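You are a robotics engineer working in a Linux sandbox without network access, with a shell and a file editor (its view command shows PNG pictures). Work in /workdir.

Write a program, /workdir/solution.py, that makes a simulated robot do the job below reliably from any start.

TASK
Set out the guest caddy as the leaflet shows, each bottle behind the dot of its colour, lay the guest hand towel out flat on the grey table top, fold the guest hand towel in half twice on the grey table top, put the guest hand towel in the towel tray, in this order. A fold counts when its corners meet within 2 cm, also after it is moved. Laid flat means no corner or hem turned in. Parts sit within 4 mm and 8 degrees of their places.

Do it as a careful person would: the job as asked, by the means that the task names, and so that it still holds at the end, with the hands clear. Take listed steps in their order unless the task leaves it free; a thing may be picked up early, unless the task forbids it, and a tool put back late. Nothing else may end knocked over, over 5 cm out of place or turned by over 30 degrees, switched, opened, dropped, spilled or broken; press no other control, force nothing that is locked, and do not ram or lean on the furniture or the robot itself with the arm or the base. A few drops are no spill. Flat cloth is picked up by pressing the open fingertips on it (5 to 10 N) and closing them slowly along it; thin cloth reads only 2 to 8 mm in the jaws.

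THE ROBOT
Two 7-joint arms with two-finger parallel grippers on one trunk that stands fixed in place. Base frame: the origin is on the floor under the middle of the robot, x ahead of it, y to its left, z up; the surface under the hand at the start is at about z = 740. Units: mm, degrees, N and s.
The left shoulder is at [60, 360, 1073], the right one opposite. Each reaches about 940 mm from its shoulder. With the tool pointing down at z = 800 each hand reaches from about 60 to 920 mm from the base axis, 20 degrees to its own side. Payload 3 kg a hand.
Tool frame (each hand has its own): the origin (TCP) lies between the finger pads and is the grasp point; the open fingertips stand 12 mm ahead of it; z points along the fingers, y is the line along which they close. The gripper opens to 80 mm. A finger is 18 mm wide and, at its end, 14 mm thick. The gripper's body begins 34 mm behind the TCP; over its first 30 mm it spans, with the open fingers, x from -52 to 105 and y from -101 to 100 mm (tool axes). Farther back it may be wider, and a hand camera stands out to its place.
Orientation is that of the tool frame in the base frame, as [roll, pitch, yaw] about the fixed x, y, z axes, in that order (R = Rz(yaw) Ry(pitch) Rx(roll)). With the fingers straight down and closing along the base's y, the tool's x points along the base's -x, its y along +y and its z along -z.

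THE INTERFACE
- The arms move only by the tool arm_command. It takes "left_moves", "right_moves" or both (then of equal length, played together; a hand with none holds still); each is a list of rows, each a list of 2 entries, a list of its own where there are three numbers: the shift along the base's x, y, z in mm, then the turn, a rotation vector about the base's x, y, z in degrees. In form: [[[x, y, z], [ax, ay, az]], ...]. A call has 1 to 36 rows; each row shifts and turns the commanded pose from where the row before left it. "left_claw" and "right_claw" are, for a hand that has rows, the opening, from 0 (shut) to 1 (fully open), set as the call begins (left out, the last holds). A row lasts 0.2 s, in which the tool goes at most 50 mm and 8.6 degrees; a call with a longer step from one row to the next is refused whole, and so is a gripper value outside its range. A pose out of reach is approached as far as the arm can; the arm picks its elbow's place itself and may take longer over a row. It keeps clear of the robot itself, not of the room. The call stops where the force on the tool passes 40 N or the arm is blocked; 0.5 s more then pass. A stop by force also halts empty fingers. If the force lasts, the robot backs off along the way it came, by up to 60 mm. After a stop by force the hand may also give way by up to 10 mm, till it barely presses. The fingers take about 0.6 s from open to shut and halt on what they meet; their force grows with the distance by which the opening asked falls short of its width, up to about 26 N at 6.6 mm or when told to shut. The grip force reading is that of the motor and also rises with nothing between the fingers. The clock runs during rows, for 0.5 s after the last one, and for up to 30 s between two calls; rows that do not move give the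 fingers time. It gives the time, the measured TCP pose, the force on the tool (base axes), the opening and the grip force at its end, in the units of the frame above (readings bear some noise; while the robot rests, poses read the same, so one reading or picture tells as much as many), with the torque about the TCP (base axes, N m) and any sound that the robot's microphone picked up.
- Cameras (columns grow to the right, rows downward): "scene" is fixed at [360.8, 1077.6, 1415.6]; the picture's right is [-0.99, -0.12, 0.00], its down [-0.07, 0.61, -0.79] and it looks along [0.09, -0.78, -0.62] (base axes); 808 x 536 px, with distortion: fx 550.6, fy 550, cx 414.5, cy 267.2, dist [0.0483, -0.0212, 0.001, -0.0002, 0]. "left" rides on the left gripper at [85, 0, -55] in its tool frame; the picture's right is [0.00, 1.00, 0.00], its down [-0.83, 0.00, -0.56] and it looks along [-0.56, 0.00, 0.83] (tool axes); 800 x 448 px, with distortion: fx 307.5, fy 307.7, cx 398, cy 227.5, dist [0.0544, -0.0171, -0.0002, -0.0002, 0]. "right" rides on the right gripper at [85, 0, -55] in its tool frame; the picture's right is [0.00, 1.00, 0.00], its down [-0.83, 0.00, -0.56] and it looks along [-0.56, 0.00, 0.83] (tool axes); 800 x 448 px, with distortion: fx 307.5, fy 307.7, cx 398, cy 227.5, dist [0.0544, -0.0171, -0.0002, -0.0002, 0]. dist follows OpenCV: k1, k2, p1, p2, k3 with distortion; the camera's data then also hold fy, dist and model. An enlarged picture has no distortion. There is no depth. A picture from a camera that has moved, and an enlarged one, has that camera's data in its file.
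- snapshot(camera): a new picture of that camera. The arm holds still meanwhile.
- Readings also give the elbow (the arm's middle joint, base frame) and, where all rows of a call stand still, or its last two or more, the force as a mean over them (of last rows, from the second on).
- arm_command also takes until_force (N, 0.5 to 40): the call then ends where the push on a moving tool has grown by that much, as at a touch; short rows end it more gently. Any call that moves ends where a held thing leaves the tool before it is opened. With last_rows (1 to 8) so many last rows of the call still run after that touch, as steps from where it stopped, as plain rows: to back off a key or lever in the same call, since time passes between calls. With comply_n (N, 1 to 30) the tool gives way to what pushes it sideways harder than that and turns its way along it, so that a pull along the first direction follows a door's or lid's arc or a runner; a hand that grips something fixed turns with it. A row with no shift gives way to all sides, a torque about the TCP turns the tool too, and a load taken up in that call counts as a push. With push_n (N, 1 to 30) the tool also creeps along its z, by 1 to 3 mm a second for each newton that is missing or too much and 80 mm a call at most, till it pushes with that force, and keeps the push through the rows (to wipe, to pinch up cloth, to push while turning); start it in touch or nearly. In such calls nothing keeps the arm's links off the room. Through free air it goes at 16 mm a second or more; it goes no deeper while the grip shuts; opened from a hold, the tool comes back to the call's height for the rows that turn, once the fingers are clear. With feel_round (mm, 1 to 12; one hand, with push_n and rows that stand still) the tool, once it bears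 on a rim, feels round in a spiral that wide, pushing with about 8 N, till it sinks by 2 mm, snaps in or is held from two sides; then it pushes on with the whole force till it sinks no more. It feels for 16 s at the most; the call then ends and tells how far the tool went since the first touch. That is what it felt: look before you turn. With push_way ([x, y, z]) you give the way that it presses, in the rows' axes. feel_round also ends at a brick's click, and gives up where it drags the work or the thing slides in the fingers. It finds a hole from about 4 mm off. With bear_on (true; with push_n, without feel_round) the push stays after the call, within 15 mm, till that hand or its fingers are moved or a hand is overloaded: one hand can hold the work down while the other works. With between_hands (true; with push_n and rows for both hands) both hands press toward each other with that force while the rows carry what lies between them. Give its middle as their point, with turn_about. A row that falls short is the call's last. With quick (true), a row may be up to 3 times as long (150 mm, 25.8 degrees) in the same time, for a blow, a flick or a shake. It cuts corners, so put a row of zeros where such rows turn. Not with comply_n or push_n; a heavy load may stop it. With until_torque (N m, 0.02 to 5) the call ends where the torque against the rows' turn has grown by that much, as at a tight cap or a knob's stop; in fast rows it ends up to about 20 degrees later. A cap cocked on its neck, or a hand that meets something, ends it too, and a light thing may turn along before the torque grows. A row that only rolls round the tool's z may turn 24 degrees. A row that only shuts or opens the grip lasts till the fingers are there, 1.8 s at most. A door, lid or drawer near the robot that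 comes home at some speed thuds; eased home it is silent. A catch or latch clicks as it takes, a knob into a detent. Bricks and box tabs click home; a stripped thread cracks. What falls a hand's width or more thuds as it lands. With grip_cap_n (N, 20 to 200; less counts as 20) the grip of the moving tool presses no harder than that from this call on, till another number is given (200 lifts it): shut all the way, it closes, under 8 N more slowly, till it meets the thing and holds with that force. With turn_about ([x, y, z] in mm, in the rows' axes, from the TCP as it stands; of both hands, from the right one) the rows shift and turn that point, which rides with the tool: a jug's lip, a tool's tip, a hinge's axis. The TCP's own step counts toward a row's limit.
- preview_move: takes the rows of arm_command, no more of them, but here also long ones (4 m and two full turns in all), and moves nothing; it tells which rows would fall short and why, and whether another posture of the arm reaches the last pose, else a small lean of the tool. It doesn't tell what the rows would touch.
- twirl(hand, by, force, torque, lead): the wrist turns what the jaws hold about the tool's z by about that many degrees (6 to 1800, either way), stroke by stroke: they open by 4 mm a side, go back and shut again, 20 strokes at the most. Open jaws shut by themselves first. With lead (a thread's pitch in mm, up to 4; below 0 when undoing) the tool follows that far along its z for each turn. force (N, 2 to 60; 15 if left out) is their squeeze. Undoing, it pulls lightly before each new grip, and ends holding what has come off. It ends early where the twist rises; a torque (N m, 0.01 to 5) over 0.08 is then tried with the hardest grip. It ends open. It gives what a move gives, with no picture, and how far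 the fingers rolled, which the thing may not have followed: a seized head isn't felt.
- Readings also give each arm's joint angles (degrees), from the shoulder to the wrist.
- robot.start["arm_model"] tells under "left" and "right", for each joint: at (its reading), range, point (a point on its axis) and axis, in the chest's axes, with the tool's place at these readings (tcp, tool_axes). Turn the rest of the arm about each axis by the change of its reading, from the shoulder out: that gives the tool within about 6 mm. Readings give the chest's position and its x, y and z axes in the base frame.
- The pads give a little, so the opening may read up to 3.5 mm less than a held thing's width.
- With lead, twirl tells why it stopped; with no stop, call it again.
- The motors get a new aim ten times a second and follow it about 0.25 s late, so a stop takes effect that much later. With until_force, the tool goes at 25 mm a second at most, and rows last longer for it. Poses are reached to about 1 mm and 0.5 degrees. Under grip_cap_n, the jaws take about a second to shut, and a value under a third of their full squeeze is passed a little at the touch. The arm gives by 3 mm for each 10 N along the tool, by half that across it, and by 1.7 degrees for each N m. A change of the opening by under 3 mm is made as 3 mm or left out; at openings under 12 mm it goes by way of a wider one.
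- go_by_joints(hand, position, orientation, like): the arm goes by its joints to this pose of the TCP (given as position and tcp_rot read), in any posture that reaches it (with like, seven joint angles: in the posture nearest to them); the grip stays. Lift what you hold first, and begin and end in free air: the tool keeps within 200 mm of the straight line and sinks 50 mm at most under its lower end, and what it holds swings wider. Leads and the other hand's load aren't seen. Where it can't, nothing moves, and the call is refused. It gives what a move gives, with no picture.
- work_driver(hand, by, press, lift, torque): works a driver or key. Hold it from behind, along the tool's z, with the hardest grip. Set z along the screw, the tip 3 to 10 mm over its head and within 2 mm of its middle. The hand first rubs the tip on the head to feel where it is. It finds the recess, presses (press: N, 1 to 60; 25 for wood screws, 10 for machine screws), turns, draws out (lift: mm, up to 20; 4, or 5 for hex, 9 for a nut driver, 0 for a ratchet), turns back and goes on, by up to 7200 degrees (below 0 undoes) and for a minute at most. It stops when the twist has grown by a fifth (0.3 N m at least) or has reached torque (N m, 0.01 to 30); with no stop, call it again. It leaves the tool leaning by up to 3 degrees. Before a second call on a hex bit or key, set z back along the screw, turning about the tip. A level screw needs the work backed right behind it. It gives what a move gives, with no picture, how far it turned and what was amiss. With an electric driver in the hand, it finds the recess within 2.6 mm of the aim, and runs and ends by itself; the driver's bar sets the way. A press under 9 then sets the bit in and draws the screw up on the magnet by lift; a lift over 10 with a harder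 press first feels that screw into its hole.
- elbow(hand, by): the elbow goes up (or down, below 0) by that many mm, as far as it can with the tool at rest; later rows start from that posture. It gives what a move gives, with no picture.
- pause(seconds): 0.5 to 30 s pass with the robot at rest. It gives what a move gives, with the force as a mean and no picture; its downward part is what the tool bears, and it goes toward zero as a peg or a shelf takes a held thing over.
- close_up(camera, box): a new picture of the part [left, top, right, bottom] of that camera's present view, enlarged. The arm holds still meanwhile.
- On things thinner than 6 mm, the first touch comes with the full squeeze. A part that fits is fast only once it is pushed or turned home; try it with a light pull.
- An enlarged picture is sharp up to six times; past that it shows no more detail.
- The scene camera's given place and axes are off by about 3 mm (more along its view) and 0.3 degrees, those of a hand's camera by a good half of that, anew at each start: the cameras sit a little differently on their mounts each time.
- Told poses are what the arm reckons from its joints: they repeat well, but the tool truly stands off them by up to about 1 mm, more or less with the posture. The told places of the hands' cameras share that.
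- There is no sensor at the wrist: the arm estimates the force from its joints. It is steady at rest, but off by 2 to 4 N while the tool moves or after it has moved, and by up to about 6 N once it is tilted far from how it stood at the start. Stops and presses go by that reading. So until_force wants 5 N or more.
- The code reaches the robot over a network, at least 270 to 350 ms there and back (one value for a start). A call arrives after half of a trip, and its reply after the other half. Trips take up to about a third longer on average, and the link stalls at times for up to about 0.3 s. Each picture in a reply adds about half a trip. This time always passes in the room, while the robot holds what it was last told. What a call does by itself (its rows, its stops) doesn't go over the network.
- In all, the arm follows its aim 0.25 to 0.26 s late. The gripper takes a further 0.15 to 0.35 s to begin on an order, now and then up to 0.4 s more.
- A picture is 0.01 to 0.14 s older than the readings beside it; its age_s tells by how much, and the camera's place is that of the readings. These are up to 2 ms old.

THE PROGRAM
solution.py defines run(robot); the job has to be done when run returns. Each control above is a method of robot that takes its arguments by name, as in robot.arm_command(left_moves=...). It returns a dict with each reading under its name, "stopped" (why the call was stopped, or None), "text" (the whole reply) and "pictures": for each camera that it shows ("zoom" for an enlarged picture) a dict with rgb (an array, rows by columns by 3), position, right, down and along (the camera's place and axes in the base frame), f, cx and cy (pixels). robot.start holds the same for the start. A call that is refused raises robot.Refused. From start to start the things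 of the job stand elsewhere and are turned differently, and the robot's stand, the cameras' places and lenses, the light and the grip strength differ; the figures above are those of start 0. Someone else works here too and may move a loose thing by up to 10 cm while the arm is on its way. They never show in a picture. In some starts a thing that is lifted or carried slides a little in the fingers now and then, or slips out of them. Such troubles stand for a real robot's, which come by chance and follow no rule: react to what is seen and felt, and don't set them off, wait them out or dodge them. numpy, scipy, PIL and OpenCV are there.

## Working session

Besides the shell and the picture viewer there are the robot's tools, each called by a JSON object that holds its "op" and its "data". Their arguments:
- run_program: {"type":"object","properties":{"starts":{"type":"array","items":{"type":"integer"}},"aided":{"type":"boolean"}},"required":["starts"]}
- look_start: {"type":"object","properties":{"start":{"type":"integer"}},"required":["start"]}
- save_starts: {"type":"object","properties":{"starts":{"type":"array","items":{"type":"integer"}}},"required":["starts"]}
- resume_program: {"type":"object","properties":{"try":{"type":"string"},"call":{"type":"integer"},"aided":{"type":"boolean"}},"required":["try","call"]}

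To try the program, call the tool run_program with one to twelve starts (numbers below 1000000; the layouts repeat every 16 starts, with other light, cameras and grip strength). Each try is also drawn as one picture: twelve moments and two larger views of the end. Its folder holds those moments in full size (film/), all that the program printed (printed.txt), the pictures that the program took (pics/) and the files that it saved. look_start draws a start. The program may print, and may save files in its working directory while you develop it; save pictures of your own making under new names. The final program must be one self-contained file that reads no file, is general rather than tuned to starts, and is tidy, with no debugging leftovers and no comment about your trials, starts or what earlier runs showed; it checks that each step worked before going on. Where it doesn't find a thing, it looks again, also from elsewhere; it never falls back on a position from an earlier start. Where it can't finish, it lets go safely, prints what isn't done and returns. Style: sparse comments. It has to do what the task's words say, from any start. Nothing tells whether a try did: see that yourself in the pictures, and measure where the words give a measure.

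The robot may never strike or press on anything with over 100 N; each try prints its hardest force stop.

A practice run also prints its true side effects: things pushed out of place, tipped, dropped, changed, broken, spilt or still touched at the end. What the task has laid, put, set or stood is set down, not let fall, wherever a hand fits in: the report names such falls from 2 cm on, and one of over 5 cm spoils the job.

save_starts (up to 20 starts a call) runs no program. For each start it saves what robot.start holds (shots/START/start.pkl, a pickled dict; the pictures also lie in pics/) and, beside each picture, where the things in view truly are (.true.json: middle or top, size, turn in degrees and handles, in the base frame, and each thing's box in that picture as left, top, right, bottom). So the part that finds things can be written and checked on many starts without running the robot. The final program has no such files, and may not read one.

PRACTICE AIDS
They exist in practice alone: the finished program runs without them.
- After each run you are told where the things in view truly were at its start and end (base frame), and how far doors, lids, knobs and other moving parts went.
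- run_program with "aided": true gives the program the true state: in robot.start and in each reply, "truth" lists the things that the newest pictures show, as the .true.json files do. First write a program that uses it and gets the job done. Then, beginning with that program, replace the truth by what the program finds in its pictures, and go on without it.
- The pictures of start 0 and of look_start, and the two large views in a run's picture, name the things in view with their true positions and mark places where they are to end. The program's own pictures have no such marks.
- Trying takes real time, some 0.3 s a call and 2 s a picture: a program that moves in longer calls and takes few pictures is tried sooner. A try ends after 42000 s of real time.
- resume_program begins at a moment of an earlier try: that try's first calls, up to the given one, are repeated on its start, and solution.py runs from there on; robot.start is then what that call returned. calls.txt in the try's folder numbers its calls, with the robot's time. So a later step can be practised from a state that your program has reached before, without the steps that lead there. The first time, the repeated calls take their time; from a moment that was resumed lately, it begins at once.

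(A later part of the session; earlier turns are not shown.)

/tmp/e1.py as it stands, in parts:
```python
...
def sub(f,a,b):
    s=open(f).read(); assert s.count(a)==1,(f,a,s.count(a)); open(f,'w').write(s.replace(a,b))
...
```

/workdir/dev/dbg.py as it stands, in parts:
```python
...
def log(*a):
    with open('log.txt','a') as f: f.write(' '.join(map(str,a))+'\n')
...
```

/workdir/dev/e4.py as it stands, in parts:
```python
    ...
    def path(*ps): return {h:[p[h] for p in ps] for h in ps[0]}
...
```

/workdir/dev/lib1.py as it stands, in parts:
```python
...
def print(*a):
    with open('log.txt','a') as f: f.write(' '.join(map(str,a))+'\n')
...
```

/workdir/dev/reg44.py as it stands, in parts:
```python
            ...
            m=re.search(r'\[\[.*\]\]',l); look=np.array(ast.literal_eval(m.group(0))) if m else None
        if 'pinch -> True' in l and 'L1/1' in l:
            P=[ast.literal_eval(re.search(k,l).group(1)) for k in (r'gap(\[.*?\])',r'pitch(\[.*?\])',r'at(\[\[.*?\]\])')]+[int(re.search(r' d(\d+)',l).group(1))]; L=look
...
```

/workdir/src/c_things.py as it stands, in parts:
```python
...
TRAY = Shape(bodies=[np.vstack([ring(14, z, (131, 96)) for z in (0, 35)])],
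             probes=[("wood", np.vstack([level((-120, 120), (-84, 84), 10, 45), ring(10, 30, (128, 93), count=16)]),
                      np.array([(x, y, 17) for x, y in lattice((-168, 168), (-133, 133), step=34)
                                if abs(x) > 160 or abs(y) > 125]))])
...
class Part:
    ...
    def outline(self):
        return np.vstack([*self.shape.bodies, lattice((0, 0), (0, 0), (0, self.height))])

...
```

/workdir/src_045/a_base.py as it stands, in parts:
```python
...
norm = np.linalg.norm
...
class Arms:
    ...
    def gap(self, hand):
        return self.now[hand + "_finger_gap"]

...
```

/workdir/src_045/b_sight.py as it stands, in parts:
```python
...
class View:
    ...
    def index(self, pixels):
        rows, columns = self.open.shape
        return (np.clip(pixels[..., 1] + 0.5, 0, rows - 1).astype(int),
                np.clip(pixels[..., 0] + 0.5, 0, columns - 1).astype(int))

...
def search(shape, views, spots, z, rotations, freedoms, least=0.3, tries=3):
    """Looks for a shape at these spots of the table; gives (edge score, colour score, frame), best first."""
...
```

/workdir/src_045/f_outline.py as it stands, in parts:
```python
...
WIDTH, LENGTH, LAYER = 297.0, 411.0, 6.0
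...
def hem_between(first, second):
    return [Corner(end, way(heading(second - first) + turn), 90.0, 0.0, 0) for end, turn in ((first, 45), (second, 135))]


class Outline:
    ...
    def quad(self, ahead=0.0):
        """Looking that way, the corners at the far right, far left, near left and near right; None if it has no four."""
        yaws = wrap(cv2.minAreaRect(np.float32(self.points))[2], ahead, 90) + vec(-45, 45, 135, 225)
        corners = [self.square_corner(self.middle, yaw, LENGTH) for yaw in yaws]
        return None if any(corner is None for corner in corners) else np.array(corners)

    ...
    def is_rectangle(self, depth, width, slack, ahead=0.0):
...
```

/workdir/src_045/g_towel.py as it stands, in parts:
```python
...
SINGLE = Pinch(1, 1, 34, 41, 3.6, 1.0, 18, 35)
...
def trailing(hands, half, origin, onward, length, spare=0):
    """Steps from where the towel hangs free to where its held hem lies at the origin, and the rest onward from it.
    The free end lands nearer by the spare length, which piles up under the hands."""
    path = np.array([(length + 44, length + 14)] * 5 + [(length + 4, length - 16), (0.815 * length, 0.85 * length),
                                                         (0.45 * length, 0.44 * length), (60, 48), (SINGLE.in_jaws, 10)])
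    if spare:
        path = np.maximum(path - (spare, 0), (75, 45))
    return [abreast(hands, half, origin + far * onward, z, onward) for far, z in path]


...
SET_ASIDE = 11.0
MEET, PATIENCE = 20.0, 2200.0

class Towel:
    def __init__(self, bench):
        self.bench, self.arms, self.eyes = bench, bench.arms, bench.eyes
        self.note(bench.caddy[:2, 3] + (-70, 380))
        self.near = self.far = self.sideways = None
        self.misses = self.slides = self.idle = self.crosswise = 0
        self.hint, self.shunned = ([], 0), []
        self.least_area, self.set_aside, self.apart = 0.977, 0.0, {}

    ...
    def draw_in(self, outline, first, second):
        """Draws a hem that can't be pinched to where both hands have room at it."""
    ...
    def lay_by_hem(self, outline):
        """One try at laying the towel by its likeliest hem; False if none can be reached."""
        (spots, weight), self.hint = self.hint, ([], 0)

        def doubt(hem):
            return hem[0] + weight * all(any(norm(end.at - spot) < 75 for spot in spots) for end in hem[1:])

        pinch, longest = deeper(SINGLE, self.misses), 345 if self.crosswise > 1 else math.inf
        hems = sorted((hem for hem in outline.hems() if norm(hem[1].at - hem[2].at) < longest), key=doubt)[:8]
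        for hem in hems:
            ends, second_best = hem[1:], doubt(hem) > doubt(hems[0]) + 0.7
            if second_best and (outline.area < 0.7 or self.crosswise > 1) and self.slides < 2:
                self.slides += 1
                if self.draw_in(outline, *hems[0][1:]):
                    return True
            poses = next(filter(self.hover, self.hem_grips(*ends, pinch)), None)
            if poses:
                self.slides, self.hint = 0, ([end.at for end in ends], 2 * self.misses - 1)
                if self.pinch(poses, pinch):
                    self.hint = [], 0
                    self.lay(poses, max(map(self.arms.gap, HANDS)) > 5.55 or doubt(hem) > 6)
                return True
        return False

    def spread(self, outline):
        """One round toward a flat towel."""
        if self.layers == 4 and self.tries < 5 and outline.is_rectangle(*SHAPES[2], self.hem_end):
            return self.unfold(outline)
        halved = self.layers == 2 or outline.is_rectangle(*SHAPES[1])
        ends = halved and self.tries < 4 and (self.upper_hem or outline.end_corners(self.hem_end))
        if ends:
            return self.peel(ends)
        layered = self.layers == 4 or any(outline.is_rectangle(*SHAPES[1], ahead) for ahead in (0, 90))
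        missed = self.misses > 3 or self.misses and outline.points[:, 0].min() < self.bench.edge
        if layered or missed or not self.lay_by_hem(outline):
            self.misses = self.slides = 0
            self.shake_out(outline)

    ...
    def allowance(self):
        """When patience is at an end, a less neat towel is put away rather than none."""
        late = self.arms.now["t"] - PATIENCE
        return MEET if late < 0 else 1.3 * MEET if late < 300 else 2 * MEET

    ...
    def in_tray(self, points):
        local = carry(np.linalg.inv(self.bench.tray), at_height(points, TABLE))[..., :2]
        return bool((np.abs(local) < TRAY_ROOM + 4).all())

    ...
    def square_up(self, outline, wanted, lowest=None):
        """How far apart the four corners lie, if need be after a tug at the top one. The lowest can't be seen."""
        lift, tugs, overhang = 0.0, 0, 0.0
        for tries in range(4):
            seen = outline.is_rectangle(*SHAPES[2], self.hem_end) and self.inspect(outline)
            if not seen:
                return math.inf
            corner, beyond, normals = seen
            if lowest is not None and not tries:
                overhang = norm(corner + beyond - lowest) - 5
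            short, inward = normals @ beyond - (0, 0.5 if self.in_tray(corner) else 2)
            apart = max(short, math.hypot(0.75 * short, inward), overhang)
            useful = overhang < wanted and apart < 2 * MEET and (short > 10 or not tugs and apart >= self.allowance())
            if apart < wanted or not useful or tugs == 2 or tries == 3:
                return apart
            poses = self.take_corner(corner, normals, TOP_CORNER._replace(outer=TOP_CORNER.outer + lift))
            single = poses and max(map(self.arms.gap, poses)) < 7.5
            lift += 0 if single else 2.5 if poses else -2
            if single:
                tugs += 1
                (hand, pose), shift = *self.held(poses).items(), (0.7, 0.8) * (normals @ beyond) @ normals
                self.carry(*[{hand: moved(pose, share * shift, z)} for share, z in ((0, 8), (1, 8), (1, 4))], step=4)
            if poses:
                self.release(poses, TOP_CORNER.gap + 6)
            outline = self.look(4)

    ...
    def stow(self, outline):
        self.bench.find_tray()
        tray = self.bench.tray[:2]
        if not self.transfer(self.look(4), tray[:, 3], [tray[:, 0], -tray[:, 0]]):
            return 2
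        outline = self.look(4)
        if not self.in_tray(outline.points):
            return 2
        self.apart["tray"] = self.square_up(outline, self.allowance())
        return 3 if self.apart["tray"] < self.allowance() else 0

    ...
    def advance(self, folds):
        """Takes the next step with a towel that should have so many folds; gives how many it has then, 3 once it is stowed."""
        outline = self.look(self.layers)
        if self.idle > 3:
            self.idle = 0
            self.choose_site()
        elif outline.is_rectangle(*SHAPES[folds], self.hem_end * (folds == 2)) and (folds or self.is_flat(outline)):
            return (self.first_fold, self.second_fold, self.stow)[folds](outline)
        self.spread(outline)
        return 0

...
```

```bash
cd /workdir; awk '/choose_site/{p=1} p' runs/045_start273/log.txt | grep -E "look a|hems|lay s|pinch ->|taut|choose|shake|drag|PREVIEW|SHORT" | cut -c1-210 | sed -n 1,12p; echo ...;  awk '/choose_site/{p=1} p' runs/045_start273/log.txt | awk '$2>790 || /hems|lay s/' | grep -E "look a|hems|lay s|pinch ->|taut|choose|shake|drag" | cut -c1-200 | sed -n 5,75p
```

```text
214 355.6 choose_site -> None  [422.2  10.4] [622.2  10.4] 1 edge 386 cpu3
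216 362.4 look a0.32 False [[708, -6, 743], [769, 61, 743], [714, 187, 743], [489, 79, 751]] 0.32 819.0
   hems 23:5.6 3-:6.8 23:7.1 --:7.3
225 382.9 pinch -> True  L1/1 d34 gap[5.1, 4.8] [([3.9, 1.5], 2), ([7.1, 5.0], 3)] pitch[0, 24] at[[690, 174], [503, 80]] 
   lay sure
227 391.3 draw_taut 100.00 -> 125.35   
234 416.1 look a0.95 [403, 295, 408, 293] [[829, -130, 743], [821, 164, 743], [414, 147, 748], [425, -123, 743]] 0.95 759.0
   hems 01:4.2 12:6.1 -0:6.3 0-:6.4
244 438.1 pinch -> True  L1/1 d34 gap[4.2, 4.5] [([6.0, 3.5], 2), ([4.2, 1.7], 3)] pitch[-12, 0] at[[797, 149], [433, 138]] 
   lay short
246 450.3 draw_taut 122.00 -> 183.39   
254 478.3 look a0.83 [250, 404, 288, 395] [[733, 247, 762], [450, 259, 743], [450, -123, 749], [696, -142, 744]] 0.82 780.0
...
   hems 01:4.3 23:5.2 12:5.2 -2:5.5
   lay sure
404 792.6 look a0.26 [209, 153, 218, 154] [[821, 389, 779], [816, 401, 749], [810, 414, 754], [823, 407, 755]] 0.27 779.0
   hems --:8.0 --:8.7 --:9.4 --:9.9
406 794.4 look a0.26 [209, 153, 219, 154] [[821, 389, 779], [816, 401, 749], [810, 414, 754], [823, 407, 755]] 0.27 779.0
   hems --:8.1 --:8.7 --:9.9 0-:10.3
408 796.1 look a0.26 [210, 152, 219, 153] [[821, 389, 779], [816, 401, 749], [810, 414, 754], [823, 407, 755]] 0.27 779.0
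   hems --:8.1 --:8.7 --:9.5 --:10.0
410 797.9 look a0.26 [209, 152, 219, 153] [[821, 389, 779], [816, 401, 749], [810, 414, 754], [823, 407, 755]] 0.27 779.0
   hems --:8.1 --:8.7 --:10.0 --:10.3
412 799.7 look a0.26 [210, 153, 219, 154] [[821, 389, 779], [816, 401, 749], [810, 414, 754], [823, 407, 755]] 0.27 779.0
413 799.7 choose_site -> None  [422.2  34.4] [622.2  34.4] 1 edge 386 cpu3
   hems --:8.0 --:8.7 --:9.9 0-:10.2
415 804.3 look a0.26 [210, 152, 218, 153] [[821, 389, 779], [816, 401, 749], [810, 414, 754], [823, 407, 755]] 0.27 779.0
   hems --:8.2 --:8.9 --:9.5 0-:9.9
426 827.9 pinch -> True  L4/1 d44 gap[4.5] [([25.2, 24.7], 1)] pitch[8] at[[793, 376]] 
430 844.3 shake_out -> None   
434 859.5 look a0.39 [390, 172, 397, 42] [[448, -58, 778], [702, 1, 743], [715, 234, 743], [743, 202, 748]] 0.4 782.0
   hems 2-:7.1 01:7.4 --:7.5 01:7.7
443 879.4 pinch -> True  L1/1 d34 gap[3.6, 3.6] [([6.5, 4.1], 6), ([6.9, 4.6], 2)] pitch[-6, 24] at[[699, 211], [519, 69]] 
   lay short
446 893.1 draw_taut 104.57 -> 188.33   
455 919.7 look a0.57 [299, 378, 60, 448] [[449, -162, 743], [702, -32, 745], [491, 277, 743], [627, 34, 754]] 0.58 772.0
   hems -1:4.4 -2:5.6 2-:5.7 12:6.0
464 940.6 pinch -> True  L1/1 d34 gap[6.6, 4.8] [([5.4, 3.0], 10), ([4.2, 1.8], 3)] pitch[6, 0] at[[464, -179], [678, -34]] 
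   lay short
466 947.1 draw_taut 120.66 -> 133.98   
474 973.0 look a0.64 [254, 297, 276, 302] [[437, -109, 752], [442, 177, 745], [717, 155, 743], [685, -140, 749]] 0.64 771.0
   hems 32:2.8 21:3.9 10:5.1 3-:5.7
483 991.9 pinch -> True  L1/1 d34 gap[4.5, 4.8] [([4.2, 1.8], 4), ([3.9, 1.7], 3)] pitch[0, 0] at[[673, -122], [699, 136]] 
   lay sure
485 998.7 draw_taut 121.34 -> 132.04   
494 1026.6 look a0.96 [397, 302, 397, 298] [[807, -104, 743], [801, 191, 743], [420, 185, 743], [425, -110, 743]] 0.99 752.0
   hems 0-:2.9 23:3.1 -2:4.8 30:5.4
503 1045.1 pinch -> True  L1/1 d34 gap[3.9, 3.9] [([3.9, 1.5], 6), ([3.9, 1.5], 4)] pitch[0, 0] at[[432, 166], [437, -92]] 
   lay sure
505 1051.7 draw_taut 121.01 -> 128.77   
514 1076.4 look a0.95 [392, 302, 396, 294] [[812, -124, 743], [819, 172, 743], [441, 176, 745], [436, -115, 743]] 0.95 753.0
   hems 23:2.7 --:3.6 -2:5.2 3-:5.5
523 1095.0 pinch -> True  L1/1 d34 gap[3.9, 3.9] [([4.1, 1.6], 4), ([4.5, 2.1], 4)] pitch[0, 6] at[[452, 156], [448, -100]] 
   lay sure
525 1100.8 draw_taut 119.19 -> 127.95   
534 1126.2 look a0.94 [391, 302, 390, 291] [[806, -112, 743], [806, 184, 743], [432, 179, 746], [430, -109, 743]] 0.95 752.0
   hems 23:2.6 -1:2.7 12:4.7 3-:5.0
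543 1144.7 pinch -> True  L1/1 d34 gap[4.5, 3.9] [([4.3, 1.9], 4), ([4.2, 2.1], 2)] pitch[0, 6] at[[444, 159], [442, -93]] 
   lay sure
545 1150.6 draw_taut 117.58 -> 127.52   
554 1176.4 look a0.94 [389, 305, 394, 292] [[799, -108, 743], [806, 188, 743], [427, 177, 743], [433, -112, 743]] 0.95 759.0
   hems 23:2.7 -1:3.4 12:4.6 -2:5.4
563 1195.6 pinch -> True  L1/1 d34 gap[4.5, 3.6] [([4.1, 1.5], 4), ([4.5, 2.4], 2)] pitch[0, 6] at[[440, 157], [444, -97]] 
   lay sure
565 1201.7 draw_taut 118.46 -> 129.91   
575 1234.2 look a0.94 [391, 303, 390, 292] [[805, -119, 743], [808, 177, 743], [435, 177, 743], [429, -111, 743]] 0.97 752.0
   hems 23:2.3 -1:2.9 3-:4.7 12:5.1
584 1253.3 pinch -> True  L1/1 d34 gap[4.2, 3.0] [([4.0, 1.6], 5), ([4.6, 2.3], 4)] pitch[0, 6] at[[445, 156], [443, -97]] 
   lay sure
586 1259.4 draw_taut 117.77 -> 128.84   
595 1285.2 look a0.95 [395, 302, 392, 293] [[805, -112, 743], [805, 184, 743], [431, 185, 745], [427, -104, 743]] 0.95 752.0
   hems 23:2.7 0-:3.7 -2:5.0 23:5.3
604 1305.3 pinch -> True  L1/1 d34 gap[4.2, 3.0] [([4.3, 1.9], 3), ([4.4, 1.9], 4)] pitch[0, 6] at[[442, 165], [439, -86]] 
   lay sure
606 1311.4 draw_taut 116.46 -> 126.12   
615 1337.1 look a0.96 [395, 302, 394, 292] [[806, -111, 743], [805, 185, 743], [427, 180, 743], [427, -109, 743]] 0.96 752.0
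   hems 23:3.0 -1:3.2 12:5.0 3-:5.4
624 1356.4 pinch -> True  L1/1 d34 gap[4.2, 4.2] [([3.8, 1.4], 5), ([4.5, 2.3], 5)] pitch[0, 6] at[[438, 162], [438, -91]] 
   lay sure
626 1362.2 draw_taut 118.07 -> 127.08   
635 1387.2 look a0.95 [395, 302, 394, 289] [[807, -112, 743], [805, 184, 743], [428, 181, 743], [430, -103, 744]] 0.94 752.0
   hems 01:3.7 23:4.1 30:5.6 3-:5.9
644 1405.6 pinch -> True  L1/1 d34 gap[4.8, 4.2] [([4.4, 2.1], 4), ([4.5, 2.1], 3)] pitch[0, 6] at[[439, 161], [441, -85]] 
   lay sure
```

```bash
cd /workdir; cat > /tmp/lay2.py <<'E'
import glob,re,ast,numpy as np,collections
rows=[]
for run in ('043','044','045'):
  for d in sorted(glob.glob(f'/workdir/runs/{run}_start*')):
    near=None; pend=None; prev=None; gaps=None
    for l in open(d+'/log.txt'):
        m=re.search(r'choose_site -> None\s+\[\s*([-\d.]+)\s+([-\d.]+)',l)
        if m: near=np.array([float(m[1]),float(m[2])])
        m=re.search(r'pinch -> True\s+L(\d)/(\d) d\d+ gap(\[.*?\])',l)
        if m: gaps=m[3]; L=m[1]
        if 'lay sure' in l: pend=dict(gaps=gaps,L=L,prev=prev)
        if 'lay short' in l or 'put_down' in l: pend=None
        m=re.search(r'draw_taut [\d.]+ -> ([\d.]+)',l)
        if m and pend:
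            if float(m[1])>148: pend=None
            else: pend['taut']=float(m[1])
        m=re.search(r'^\d+ ([\d.]+) look a([\d.]+) (False|\[.*?\]) (\[\[.*\]\])',l)
        if m:
            C=np.array(ast.literal_eval(m[4])); a=float(m[2])
            if pend and 'taut' in pend:
                xs=np.sort(C[:,0])-near[0]
                rows.append((d[-12:],float(m[1]),near,a,m[3],xs,pend))
            pend=None; prev=a
by=collections.defaultdict(list)
for r in rows:
    if r[3]>0.85: by[(r[6]['L'],int(r[2][0]//25*25))].append(r)
for k in sorted(by):
    v=by[k]; print(k,len(v),'flat',sum(r[3]>=0.975 for r in v))
for r in rows:
    if 0.85<r[3]<0.975: print(r[0],r[1],r[2],r[3],r[4],r[5].round(),r[6])
E
python /tmp/lay2.py
```

```text
('1', 200) 3 flat 3
('1', 325) 7 flat 3
('1', 350) 26 flat 20
('1', 375) 2 flat 2
('1', 400) 30 flat 19
('2', 325) 2 flat 1
('2', 350) 16 flat 13
('2', 375) 3 flat 3
('2', 400) 17 flat 15
('2', 425) 1 flat 1
043_start225 76.0 [421.6  70.4] 0.96 [407, 300, 413, 289] [-16.   1. 395. 410.] {'gaps': '[4.8, 4.2]', 'L': '1', 'prev': 0.32, 'taut': 125.04}
043_start231 113.8 [357.8 120.3] 0.97 [404, 296, 404, 298] [ -6.  -3. 395. 401.] {'gaps': '[4.5, 4.7]', 'L': '1', 'prev': 0.29, 'taut': 125.78}
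043_start235 242.1 [405.2 -28.5] 0.9 [365, 298, 384, 296] [ 48.  81. 397. 399.] {'gaps': '[4.6, 4.6]', 'L': '2', 'prev': 0.5, 'taut': 113.02}
044_start256 483.1 [362.2 284.1] 0.97 [411, 294, 414, 291] [-26.  -7. 384. 406.] {'gaps': '[4.8, 5.0]', 'L': '1', 'prev': 0.37, 'taut': 130.24}
044_start258 1128.1 [372.8  -9.2] 0.97 [410, 294, 403, 291] [-58. -14. 338. 390.] {'gaps': '[3.8, 5.0]', 'L': '1', 'prev': 0.34, 'taut': 116.94}
044_start264 473.5 [346.8   4.2] 0.97 [396, 295, 406, 294] [-15.  -4. 388. 392.] {'gaps': '[4.6, 5.0]', 'L': '1', 'prev': 0.32, 'taut': 124.46}
044_start264 600.7 [346.8   4.2] 0.97 [402, 299, 409, 291] [ -9.  -2. 395. 401.] {'gaps': '[4.4, 3.5]', 'L': '1', 'prev': 0.86, 'taut': 125.45}
044_start267 721.8 [372.  -46.7] 0.88 [400, 300, 350, 292] [ 16.  44. 320. 411.] {'gaps': '[3.5, 5.1]', 'L': '2', 'prev': 0.5, 'taut': 126.8}
044_start267 935.4 [372.  -46.7] 0.87 [365, 298, 364, 297] [ 42.  74. 361. 391.] {'gaps': '[4.2, 4.8]', 'L': '2', 'prev': 0.52, 'taut': 126.03}
044_start270 1016.8 [367.6 232.7] 0.95 [368, 298, 417, 291] [-12.  41. 359. 400.] {'gaps': '[4.4, 5.9]', 'L': '2', 'prev': 0.5, 'taut': 121.77}
045_start261 1255.5 [ 422.8 -226.4] 0.97 [411, 298, 393, 293] [-58. -47. 330. 364.] {'gaps': '[5.2, 5.3]', 'L': '2', 'prev': 0.5, 'taut': 123.1}
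045_start272 1012.9 [369.9 283.7] 0.87 False [-42. 120. 252. 316.] {'gaps': '[3.7, 4.7]', 'L': '1', 'prev': 0.47, 'taut': 128.55}
045_start273 416.1 [422.2  10.4] 0.95 [403, 295, 408, 293] [ -8.   3. 399. 407.] {'gaps': '[5.1, 4.8]', 'L': '1', 'prev': 0.32, 'taut': 125.35}
045_start273 1026.6 [422.2  34.4] 0.96 [397, 302, 397, 298] [ -2.   3. 379. 385.] {'gaps': '[4.5, 4.8]', 'L': '1', 'prev': 0.64, 'taut': 132.04}
045_start273 1076.4 [422.2  34.4] 0.95 [392, 302, 396, 294] [ 14.  19. 390. 397.] {'gaps': '[3.9, 3.9]', 'L': '1', 'prev': 0.96, 'taut': 128.77}
045_start273 1126.2 [422.2  34.4] 0.94 [391, 302, 390, 291] [  8.  10. 384. 384.] {'gaps': '[3.9, 3.9]', 'L': '1', 'prev': 0.95, 'taut': 127.95}
045_start273 1176.4 [422.2  34.4] 0.94 [389, 305, 394, 292] [  5.  11. 377. 384.] {'gaps': '[4.5, 3.9]', 'L': '1', 'prev': 0.94, 'taut': 127.52}
045_start273 1234.2 [422.2  34.4] 0.94 [391, 303, 390, 292] [  7.  13. 383. 386.] {'gaps': '[4.5, 3.6]', 'L': '1', 'prev': 0.94, 'taut': 129.91}
045_start273 1285.2 [422.2  34.4] 0.95 [395, 302, 392, 293] [  5.   9. 383. 383.] {'gaps': '[4.2, 3.0]', 'L': '1', 'prev': 0.94, 'taut': 128.84}
045_start273 1337.1 [422.2  34.4] 0.96 [395, 302, 394, 292] [  5.   5. 383. 384.] {'gaps': '[4.2, 3.0]', 'L': '1', 'prev': 0.95, 'taut': 126.12}
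045_start273 1387.2 [422.2  34.4] 0.95 [395, 302, 394, 289] [  6.   8. 383. 385.] {'gaps': '[4.2, 4.2]', 'L': '1', 'prev': 0.96, 'taut': 127.08}
045_start273 1437.3 [422.2  34.4] 0.95 [395, 302, 395, 294] [  5.   7. 383. 385.] {'gaps': '[4.8, 4.2]', 'L': '1', 'prev': 0.95, 'taut': 126.02}
045_start280 525.4 [349.2   7.1] 0.95 [400, 297, 403, 295] [-16.  -5. 384. 396.] {'gaps': '[4.6, 4.4]', 'L': '1', 'prev': 0.31, 'taut': 129.18}
045_start280 1067.7 [349.2   7.1] 0.97 [394, 300, 414, 294] [-37. -22. 366. 379.] {'gaps': '[6.6, 3.4]', 'L': '2', 'prev': 0.5, 'taut': 130.44}
045_start280 1175.3 [349.2   7.1] 0.96 [388, 299, 404, 293] [ -3.   3. 352. 401.] {'gaps': '[4.6, 5.5]', 'L': '1', 'prev': 0.75, 'taut': 129.37}
045_start283 401.9 [372.9 -44.9] 0.97 [404, 295, 406, 289] [-36. -10. 367. 391.] {'gaps': '[4.7, 5.2]', 'L': '1', 'prev': 0.3, 'taut': 123.1}
045_start283 456.7 [372.9 -44.9] 0.96 [392, 299, 416, 291] [-27.  -2. 374. 388.] {'gaps': '[3.8, 4.7]', 'L': '1', 'prev': 0.97, 'taut': 129.97}
```

```bash
cd /workdir; python - <<'E'
import glob,os,cv2,numpy as np
D='runs/045_start273'
SN=[int(l.split()[0]) for l in open(D+'/calls.txt') if 'snapshot' in l]
P=[f for f in sorted(glob.glob(D+'/pics/*.png')) if not os.path.basename(f).startswith('000')]
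ims=[cv2.imread(P[SN.index(n)]) for n in (474,494,534,595)]
cv2.imwrite('dev/a.png',np.vstack([np.hstack(ims[:2]),np.hstack(ims[2:])]))
E
```

```text
(no output)
```

View /workdir/dev/a.png

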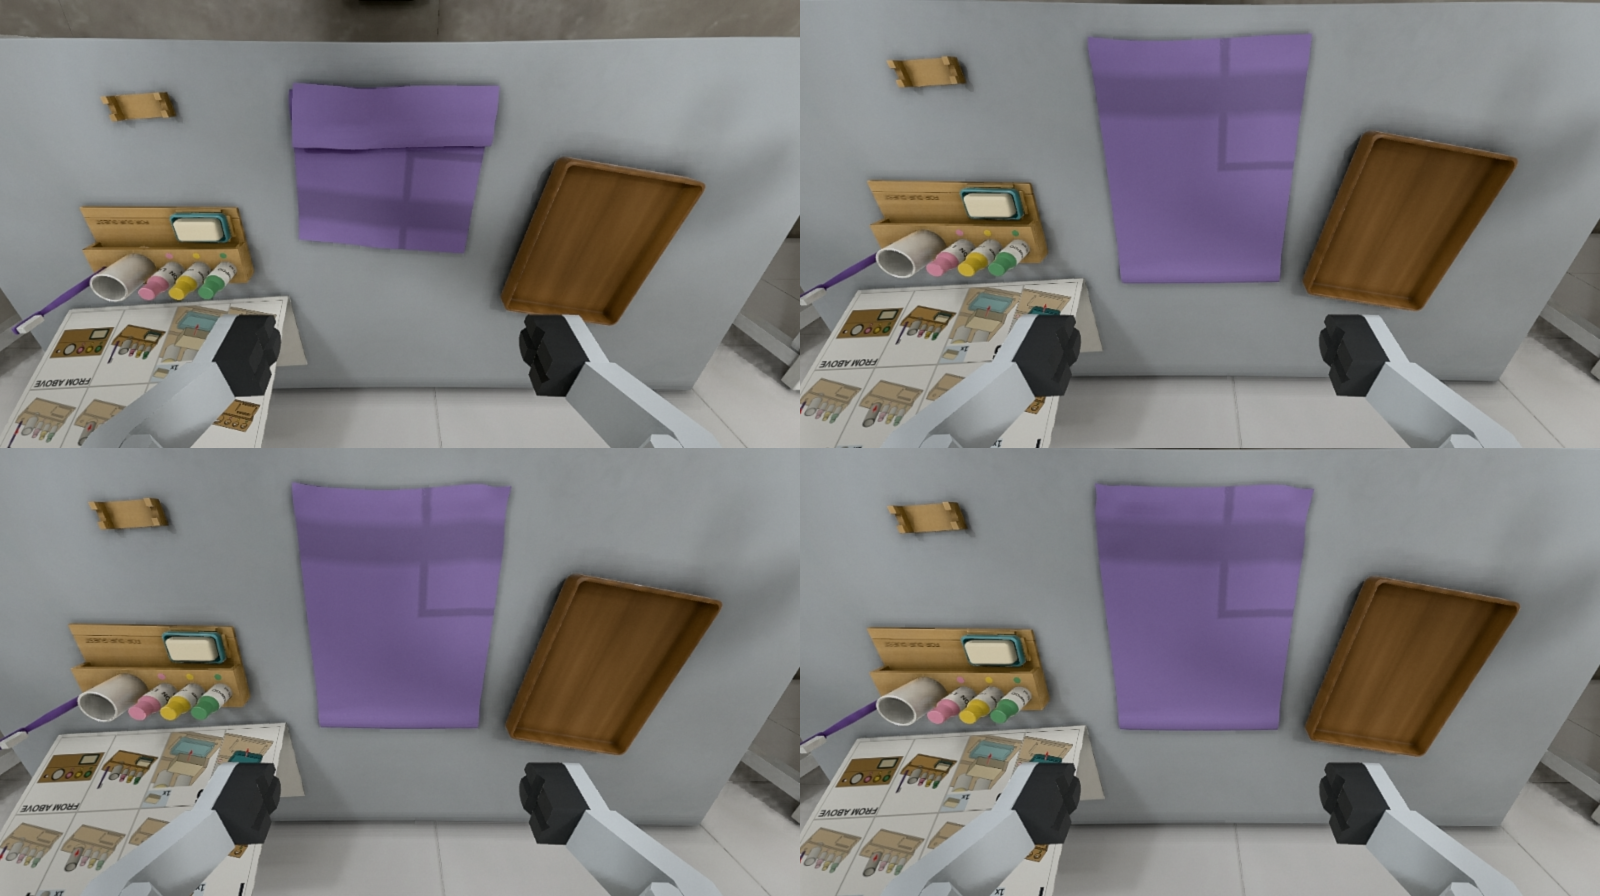

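```bash
cd /workdir; cat >> /tmp/lay2.py <<'E'
print()
for L in '12':
  for lo,hi in ((0,330),(330,390),(390,500)):
    X=np.array([r[5] for r in rows if r[3]>=0.975 and r[6]['L']==L and lo<r[2][0]<hi])
    if len(X): print(L,lo,len(X),X.mean(0).round(),X.std(0).round(),np.percentile(X[:,0],[5,25,50]))
print(len(rows),sum(r[3]<=0.85 for r in rows))
for r in rows:
    if r[3]<=0.85: print(r[0],r[1],r[2],r[3],r[4],r[5].round(),r[6])
E
python /tmp/lay2.py | awk 'f{print} /^$/{f=1}'
```

```text
1 0 3 [ -9.  -5. 402. 406.] [2. 5. 2. 4.] [-11.98 -10.3   -8.2 ]
1 330 24 [-12.  -3. 398. 408.] [15. 13. 15. 13.] [-29.975 -24.225  -7.9  ]
1 390 20 [ -9.  -3. 401. 409.] [14. 11. 13. 13.] [-30.27 -21.9   -4.35]
2 330 16 [ -8.   7. 403. 419.] [19. 14. 22. 15.] [-38.025 -20.95   -8.   ]
2 390 17 [-14.   4. 396. 417.] [20. 16. 23. 17.] [-39.68 -32.7  -18.4 ]
119 12
043_start233 439.1 [363.7  38.5] 0.69 False [ 10. 125. 236. 262.] {'gaps': '[3.4, 4.4]', 'L': '1', 'prev': 0.6, 'taut': 122.34}
043_start235 511.0 [405.2 -28.5] 0.61 False [-53.   6.  14. 288.] {'gaps': '[7.1, 4.8]', 'L': '2', 'prev': 0.43, 'taut': 124.57}
044_start258 1292.4 [372.8  -9.2] 0.54 False [ 15.  16.  19. 254.] {'gaps': '[4.7, 5.0]', 'L': '2', 'prev': 0.5, 'taut': 122.28}
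044_start260 633.0 [424.1  45.2] 0.75 [264, 340, 305, 308] [ -4.  75. 239. 253.] {'gaps': '[3.7, 4.1]', 'L': '1', 'prev': 0.36, 'taut': 116.96}
044_start260 691.1 [424.1  45.2] 0.8 [262, 386, 315, 307] [  4.  33. 228. 272.] {'gaps': '[3.7, 3.0]', 'L': '1', 'prev': 0.75, 'taut': 120.17}
044_start260 742.9 [424.1  45.2] 0.77 [283, 312, 295, 345] [ -6.  18. 241. 276.] {'gaps': '[4.1, 4.4]', 'L': '1', 'prev': 0.8, 'taut': 130.04}
044_start262 722.8 [412.7  22.6] 0.76 [294, 307, 257, 395] [  1.  74. 219. 336.] {'gaps': '[3.1, 4.7]', 'L': '1', 'prev': 0.83, 'taut': 132.54}
044_start262 1165.1 [412.7  22.6] 0.51 False [  9.  12.  42. 262.] {'gaps': '[7.1, 5.3]', 'L': '2', 'prev': 0.49, 'taut': 121.93}
044_start269 662.3 [214.4  34.7] 0.78 [226, 325, 284, 391] [-19.  80. 260. 270.] {'gaps': '[3.5, 4.3]', 'L': '1', 'prev': 1.0, 'taut': 124.94}
045_start262 787.8 [413.8  20.6] 0.57 False [-13.  -2.  31. 281.] {'gaps': '[6.2, 6.8]', 'L': '2', 'prev': 0.51, 'taut': 124.77}
045_start279 1099.5 [355.5  70.8] 0.8 [275, 370, 297, 323] [ 24.  58. 274. 290.] {'gaps': '[4.6, 2.7]', 'L': '1', 'prev': 0.47, 'taut': 140.68}
045_start280 1121.5 [349.2   7.1] 0.75 [294, 297, 296, 335] [-25.  50. 271. 301.] {'gaps': '[4.5, 4.4]', 'L': '1', 'prev': 0.97, 'taut': 122.96}
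```

```bash
cd /workdir; for r in 043 044 045; do grep -H -E " (TRAY|ERR2) " runs/${r}_start*/log.txt | sed 's|runs/||; s|/log.txt:| |' | awk '{$2="";print}' ; done | grep TRAY | sort -k5 -n | cut -c1-140
```

```text
044_start271  1031.2 TRAY True 14.2 [[-18, 23, 12], [-4, 19, 16], [-5, 8, 22]] 30
045_start276  1381.9 TRAY True 14.5 [[3, 12, 13], [8, 13, 18], [9, -2, 35]] 16
044_start265  609.5 TRAY True 14.9 [[-2, 11, 13], [-4, 14, 18], [-7, 1, 33]] 14
043_start241  445.4 TRAY True 15.3 [[-17, 12, 14], [0, 0, 17], [-9, -2, 28]] 21
043_start240  534.6 TRAY True 15.4 [[6, 7, 13], [4, 18, 18], [2, 2, 28]] 18
044_start256  770.0 TRAY True 15.9 [[-5, 18, 13], [6, 15, 19], [4, 2, 25]] 19
045_start280  1441.5 TRAY True 16.1 [[3, 9, 15], [-2, 21, 23], [-3, 6, 33]] 21
044_start260  990.4 TRAY True 16.4 [[-4, 17, 9], [4, 18, 19], [1, 3, 34]] 18
045_start262  1045.3 TRAY True 17.2 [[-7, 17, 14], [6, 15, 17], [4, -3, 23]] 23
044_start269  873.7 TRAY True 17.3 [[10, 10, 14], [8, 12, 20], [6, -6, 28]] 18
044_start264  812.1 TRAY True 17.5 [[-12, 15, 13], [-3, 15, 17], [0, -5, 33]] 23
045_start275  601.5 TRAY True 17.7 [[1, 6, 15], [18, 4, 16], [14, -12, 26]] 23
045_start285  716.0 TRAY True 17.9 [[7, 8, 14], [7, 8, 20], [9, -10, 28]] 18
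045_start286  669.3 TRAY True 18.2 [[-3, 12, 14], [10, 10, 18], [5, -4, 28]] 17
044_start267  1208.1 TRAY True 18.3 [[-8, 16, 13], [-10, 19, 20], [-6, 1, 27]] 22
045_start283  965.9 TRAY True 18.3 [[-12, 17, 13], [-9, 20, 18], [-7, 2, 28]] 22
045_start273  787.3 TRAY False 20.4 [[-8, 12, 14], [6, 7, 15], [7, -11, 39]] 27
043_start226  293.9 TRAY False 20.5 [[-1, 7, 14], [-8, 21, 20], [2, -1, 25]] 24
```

```bash
cd /workdir; python - <<'E'
import glob,re
for run in ('043','044','045'):
  for d in sorted(glob.glob(f'runs/{run}_start*')):
    seq=[]
    for l in open(d+'/log.txt'):
        if ' INSP ' in l:
            m=re.search(r'INSP (\w+) (\[.*?\]|None) (\[\[.*?\]\]) (\d+)',l); seq.append((m[1],m[2],re.sub(' ','',m[3]),m[4]))
        elif 'pinch ->' in l and 'L4/1' in l and seq: seq.append(re.search(r'gap\[.*?\]',l)[0])
        elif ' ERR2 ' in l or ' TRAY ' in l:
            if len(seq)>1: print(d[5:],seq[0][0],' | '.join(s if isinstance(s,str) else ' '.join(s[1:]) for s in seq),l.split()[3:5])
            seq=[]
        elif 'look a' not in l and ('lay s' in l or 'transfer' in l or 'ERR1' in l): seq=[]
E
```

```text
043_start225 table [7, 20] [[-3,11,7],[-7,16,14],[-7,-1,30]] 17 | gap[4.8] | [5, 21] [[-3,10,7],[-7,16,13],[-7,-4,28]] 20 ['False', '20.4']
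043_start226 table [8, 24] [[2,10,8],[-7,24,14],[-6,3,32]] 25 | gap[4.8] | [2, 18] [[1,9,8],[-9,23,13],[-1,5,22]] 25 ['True', '17.5']
043_start226 tray [-7, 23] [[-1,7,14],[-9,22,20],[7,-3,22]] 29 | gap[6.6] | [-3, 21] [[-1,7,14],[-8,21,20],[2,-1,25]] 24 ['False', '20.5']
043_start231 table [12, 17] [[-6,12,9],[-11,17,31],[-12,4,30]] 20 | [11, 17] [[-6,12,9],[-11,17,31],[-12,4,30]] 20 | [11, 18] [[-6,12,9],[-11,17,31],[-12,4,30]] 20 | [12, 18] [[-6,12,9],[-11,17,31],[-12,4,30]] 20 ['False', '20.0']
043_start234 table [7, 21] [[-5,11,7],[-1,22,13],[-5,3,25]] 22 | gap[4.0] | [3, 23] [[-6,10,7],[-2,20,13],[-3,0,26]] 20 ['False', '22.6']
043_start235 table [9, 18] [[-15,9,9],[-5,10,16],[-9,-7,23]] 17 | gap[6.4] | [5, 24] [[-15,8,9],[-5,9,16],[-4,-15,28]] 25 ['False', '23.3']
043_start236 table [7, 24] [[1,10,8],[-9,21,18],[-5,1,28]] 23 | gap[5.7] | [1, 27] [[0,10,8],[-10,20,17],[1,-5,20]] 27 ['False', '25.5']
043_start240 table [8, 22] [[-2,10,7],[-10,22,13],[-8,3,26]] 24 | gap[5.1] | [2, 23] [[-1,10,8],[-8,19,12],[-3,-2,22]] 22 ['False', '22.3']
043_start240 table [7, 21] [[-1,10,8],[-2,19,14],[-5,2,31]] 19 | gap[5.0] | [2, 19] [[-1,10,8],[-1,19,13],[-2,0,21]] 19 ['True', '18.0']
043_start240 tray [16, 16] [[6,7,13],[4,18,18],[-10,5,28]] 19 | gap[4.8] | [4, 16] [[6,7,13],[4,18,18],[2,2,28]] 18 ['True', '15.4']
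043_start241 table [5, 20] [[1,6,9],[-7,13,13],[-3,-6,27]] 19 | gap[3.2] | [3, 21] [[0,6,9],[-9,13,13],[-2,-7,28]] 21 ['False', '20.4']
044_start256 table [11, 19] [[-6,13,7],[-2,18,16],[-10,1,30]] 19 | gap[6.2] | [5, 18] [[-7,13,7],[-3,17,15],[-7,0,20]] 17 ['True', '16.8']
044_start256 tray [4, 20] [[-6,18,13],[6,16,19],[2,-3,25]] 23 | gap[5.3] | [2, 16] [[-5,18,13],[6,15,19],[4,2,25]] 19 ['True', '15.9']
044_start260 table [14, 17] [[-7,15,5],[-2,19,12],[-16,5,34]] 20 | gap[3.3] | [12, 13] [[-8,16,5],[-3,19,12],[-13,9,32]] 19 ['True', '14.3']
044_start267 tray [10, 21] [[-7,16,12],[-9,20,20],[-10,-1,27]] 22 | gap[5.1] | [6, 18] [[-8,16,13],[-10,19,20],[-6,1,27]] 22 ['True', '18.3']
044_start271 table [21, 17] [[-6,15,9],[-3,17,14],[-22,3,31]] 24 | gap[3.0] | [12, 16] [[-5,16,9],[-2,18,14],[-11,4,33]] 18 ['True', '16.9']
044_start271 tray [4, 22] [[-18,23,12],[-6,19,16],[-5,1,35]] 29 | gap[4.9] | [3, 14] [[-18,23,12],[-4,19,16],[-5,8,22]] 30 ['True', '14.2']
045_start262 table [26, 17] [[-4,16,13],[8,15,19],[-15,5,23]] 25 | gap[3.4] | [7, 12] [[-3,16,13],[9,15,20],[3,8,24]] 17 ['True', '11.8']
045_start273 table [14, 17] [[-6,11,8],[1,12,12],[-9,-2,29]] 17 | gap[3.3] | [11, 21] [[-6,11,8],[1,12,12],[-7,-4,32]] 18 | gap[3.3] | [7, 20] [[-6,11,8],[1,12,12],[-3,-3,29]] 16 ['True', '19.1']
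045_start273 tray [2, 24] [[-7,12,14],[7,8,15],[8,-14,25]] 30 | gap[3.9] | [5, 21] [[-8,12,14],[6,7,15],[7,-11,39]] 27 ['False', '20.4']
045_start276 tray [2, 23] [[3,10,14],[9,14,18],[9,-10,29]] 24 | gap[4.8] | [2, 15] [[3,12,13],[8,13,18],[9,-2,35]] 16 ['True', '14.5']
045_start283 tray [14, 18] [[-12,17,13],[-9,20,18],[-16,6,28]] 22 | gap[4.9] | [7, 18] [[-12,17,13],[-9,20,18],[-7,2,28]] 22 ['True', '18.3']
045_start286 tray [2, 21] [[-3,12,13],[10,10,17],[7,-10,27]] 24 | gap[5.8] | [7, 18] [[-3,12,14],[10,10,18],[5,-4,28]] 17 ['True', '18.2']
```

```bash
cd /workdir; python - <<'E'
import glob,re
for run in ('043','044','045'):
  for d in sorted(glob.glob(f'runs/{run}_start*')):
    e1=e2=j=None
    for l in open(d+'/log.txt'):
        if ' judge ' in l: j=l.split()[4]
        if ' ERR1 ' in l: e1=re.sub(' ','',l.split('ERR1')[1].strip()[1:]); e2=None
        if ' ERR2 ' in l: e2=re.sub(', ',',',l.split('ERR2')[1].strip())
        if ' TRAY ' in l: print(d[5:],j,e1,'|',e2,'|',re.sub(', ',',',l.split('TRAY')[1].strip()))
E
```

```text
043_start226 14.71 [1,9,10][-3,14,17] | True 17.5 [[1,9,8],[-9,23,13],[-1,5,22]] 25 | False 20.5 [[-1,7,14],[-8,21,20],[2,-1,25]] 24
043_start240 18.90 [-1,10,7][2,13,17] | True 18.0 [[-1,10,8],[-1,19,13],[-2,0,21]] 19 | True 15.4 [[6,7,13],[4,18,18],[2,2,28]] 18
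043_start241 18.01 [-6,12,3][2,19,12] | True 16.3 [[-6,12,7],[-2,6,14],[-9,-2,31]] 14 | True 15.3 [[-17,12,14],[0,0,17],[-9,-2,28]] 21
044_start256 16.27 [-6,14,5][9,18,16] | True 16.8 [[-7,13,7],[-3,17,15],[-7,0,20]] 17 | True 15.9 [[-5,18,13],[6,15,19],[4,2,25]] 19
044_start260 19.71 [-7,16,8][14,21,7] | True 14.3 [[-8,16,5],[-3,19,12],[-13,9,32]] 19 | True 16.4 [[-4,17,9],[4,18,19],[1,3,34]] 18
044_start264 17.71 [-3,14,13][3,19,18] | True 15.9 [[-2,14,7],[-3,14,13],[-10,-3,38]] 19 | True 17.5 [[-12,15,13],[-3,15,17],[0,-5,33]] 23
044_start265 16.24 [-2,13,5][3,21,17] | True 15.8 [[-1,14,7],[-2,18,16],[-7,5,31]] 18 | True 14.9 [[-2,11,13],[-4,14,18],[-7,1,33]] 14
044_start267 17.85 [-9,12,4][6,14,4] | True 17.9 [[-7,12,8],[-7,18,18],[-9,1,23]] 19 | True 18.3 [[-8,16,13],[-10,19,20],[-6,1,27]] 22
044_start269 17.43 [-1,12,6][2,16,17] | True 16.8 [[0,12,8],[-4,15,17],[-8,1,29]] 16 | True 17.3 [[10,10,14],[8,12,20],[6,-6,28]] 18
044_start271 16.29 [-7,15,9][8,20,17] | True 16.9 [[-5,16,9],[-2,18,14],[-11,4,33]] 18 | True 14.2 [[-18,23,12],[-4,19,16],[-5,8,22]] 30
045_start262 19.59 [-5,14,14][11,14,0] | True 11.8 [[-3,16,13],[9,15,20],[3,8,24]] 17 | True 17.2 [[-7,17,14],[6,15,17],[4,-3,23]] 23
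045_start273 17.80 [-5,11,4][11,20,15] | True 19.1 [[-6,11,8],[1,12,12],[-3,-3,29]] 16 | False 20.4 [[-8,12,14],[6,7,15],[7,-11,39]] 27
045_start275 17.90 [-13,7,7][2,9,6] | True 14.9 [[-13,9,9],[0,13,14],[-3,-3,27]] 16 | True 17.7 [[1,6,15],[18,4,16],[14,-12,26]] 23
045_start276 17.51 [-4,8,7][7,16,8] | True 18.3 [[-4,8,9],[-4,16,13],[-7,-3,26]] 19 | True 14.5 [[3,12,13],[8,13,18],[9,-2,35]] 16
045_start280 19.40 [-2,11,7][5,15,5] | True 16.1 [[-2,11,9],[-3,24,19],[-4,8,31]] 24 | True 16.1 [[3,9,15],[-2,21,23],[-3,6,33]] 21
045_start283 17.73 [-7,9,6][14,17,9] | True 16.5 [[-8,10,9],[-4,15,13],[-14,2,24]] 16 | True 18.3 [[-12,17,13],[-9,20,18],[-7,2,28]] 22
045_start285 17.14 [-1,11,5][9,19,9] | True 13.7 [[-1,11,9],[-2,14,15],[-8,1,29]] 14 | True 17.9 [[7,8,14],[7,8,20],[9,-10,28]] 18
045_start286 18.24 [-12,10,8][5,15,5] | True 14.6 [[-12,9,8],[-1,17,15],[-4,2,26]] 17 | True 18.2 [[-3,12,14],[10,10,18],[5,-4,28]] 17
```

```bash
cd /workdir; python - <<'E'
exec(open('/tmp/e1.py').read().split("g='/workdir")[0])
g='/workdir/src/g_towel.py'
sub(g,'''    The free end lands nearer by the spare length, which piles up under the hands."""
    path = np.array([(length + 44, length + 14)] * 5 + [(length + 4, length - 16), (0.815 * length, 0.85 * length),
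                                                         (0.45 * length, 0.44 * length), (60, 48), (SINGLE.in_jaws, 10)])
''','''    The free end is dragged a little, which unrolls it; or it lands nearer by a spare length that piles up under the hands."""
    path = np.array([(length + 44, length + 14)] * 4 + [(length + 44, length - 8)] * 2 + [
        (0.94 * length, 0.85 * length), (0.48 * length, 0.44 * length), (70, 48), (SINGLE.in_jaws, 10)])
''')
sub(g,'''        for hem in hems:
            ends, second_best''','''        near_hem = outline.is_rectangle(LENGTH - 15, WIDTH, 40) and hem_between(*outline.quad()[2:])
        if near_hem:
            hems = [hem for hem in hems if hem[0] < 4.5 and norm(hem[1].at - hem[2].at) < 345] + [(4.5, *near_hem)]
        for hem in hems:
            ends, second_best''')
sub(g,'''                return True
        return False

    def spread''','''                return True
        self.slides += 1
        return near_hem and self.slides < 3 and self.draw_in(outline, *near_hem)

    def spread''')
sub(g,'''        if layered or missed or not self.lay_by_hem(outline):
''','''        self.relays = self.relays + 1 if outline.area > 0.85 else 0
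        if layered or missed or self.relays > 5 or not self.lay_by_hem(outline):
''')
sub(g,"self.misses = self.slides = self.idle = self.crosswise = 0","self.misses = self.slides = self.relays = self.idle = self.crosswise = 0")
sub(g,'''            return (self.first_fold, self.second_fold, self.stow)[folds](outline)
''','''            self.relays = 0
            return (self.first_fold, self.second_fold, self.stow)[folds](outline)
''')
sub(g,'''            short, inward = normals @ beyond - (0, 0.5 if self.in_tray(corner) else 2)
''','''            stowed = self.in_tray(corner)
            short, inward = normals @ beyond - (0, 0.5 if stowed else 2)
''')
sub(g,'''(short > 10 or not tugs and apart >= self.allowance())
            if apart < wanted or not useful''','''(stowed or short > 10 or not tugs and apart >= self.allowance())
            if apart < wanted + 2 * tugs or not useful''')
sub(g,'self.square_up(outline, self.allowance())','self.square_up(outline, self.allowance() - 4.5)')
sub(g,"MEET, PATIENCE = 20.0, 2200.0","MEET, PATIENCE = 20.0, 3200.0")
E
grep -n "diagonal(hand)\[" src/g_towel.py; cat dev/y2.py dev/y1t.py
```

```text
390:                steps = [step for step in self.diagonal(hand)[4:] if step[hand][2] < pose[2] + 30]
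LIMIT=560
@guarded
def run(robot):
    if 'truth' not in robot.start and 'R' not in globals(): return _run(robot._r)
    trace_towel()
    b=Bench(robot); b.get_bearings(); loose(b); T=Towel(b)
    try:
        while SPY.t<LIMIT: r=T.put_away(); log(SPY.n,SPY.t,'DONE',r); T.shunned=[]
    except GiveUp as e: log('GIVEUP',e)
    b.clear_hands()
exec(open('/workdir/dev/w7t.py').read().replace('LIMIT=560',''))
Z=[0]
_g2=Towel.gauge
def gauge(T,h,t,n,layers):
    r=_g2(T,h,t,n,layers)
    if layers==2:
        Z[0]+=1; lead=(h=='left')==(T.sideways>0)
        return (vec(-7,18 if Z[0]<3 else 10) if lead else vec(3,-16)),vec(0,0)
    return r
Towel.gauge=gauge
_pi=Towel.pinch
def pinch(T,p,g):
    r=_pi(T,p,g)
    for h in p: R.now[h+'_finger_gap']=4.3*g.taken
    return r
Towel.pinch=pinch
_un=Towel.unfold
def unfold(T,o):
    r=_un(T,o)
    if T.layers==2: R.poly=level_quad(T.far-(207,0),207)
    return r
Towel.unfold=unfold
LIMIT=0
_pa2=Towel.put_away; PA=[0]
def put_away(T):
    PA[0]+=1
    if PA[0]%3==0: raise GiveUp('enough')
    return _pa2(T)
Towel.put_away=put_away
LIMIT=1
```

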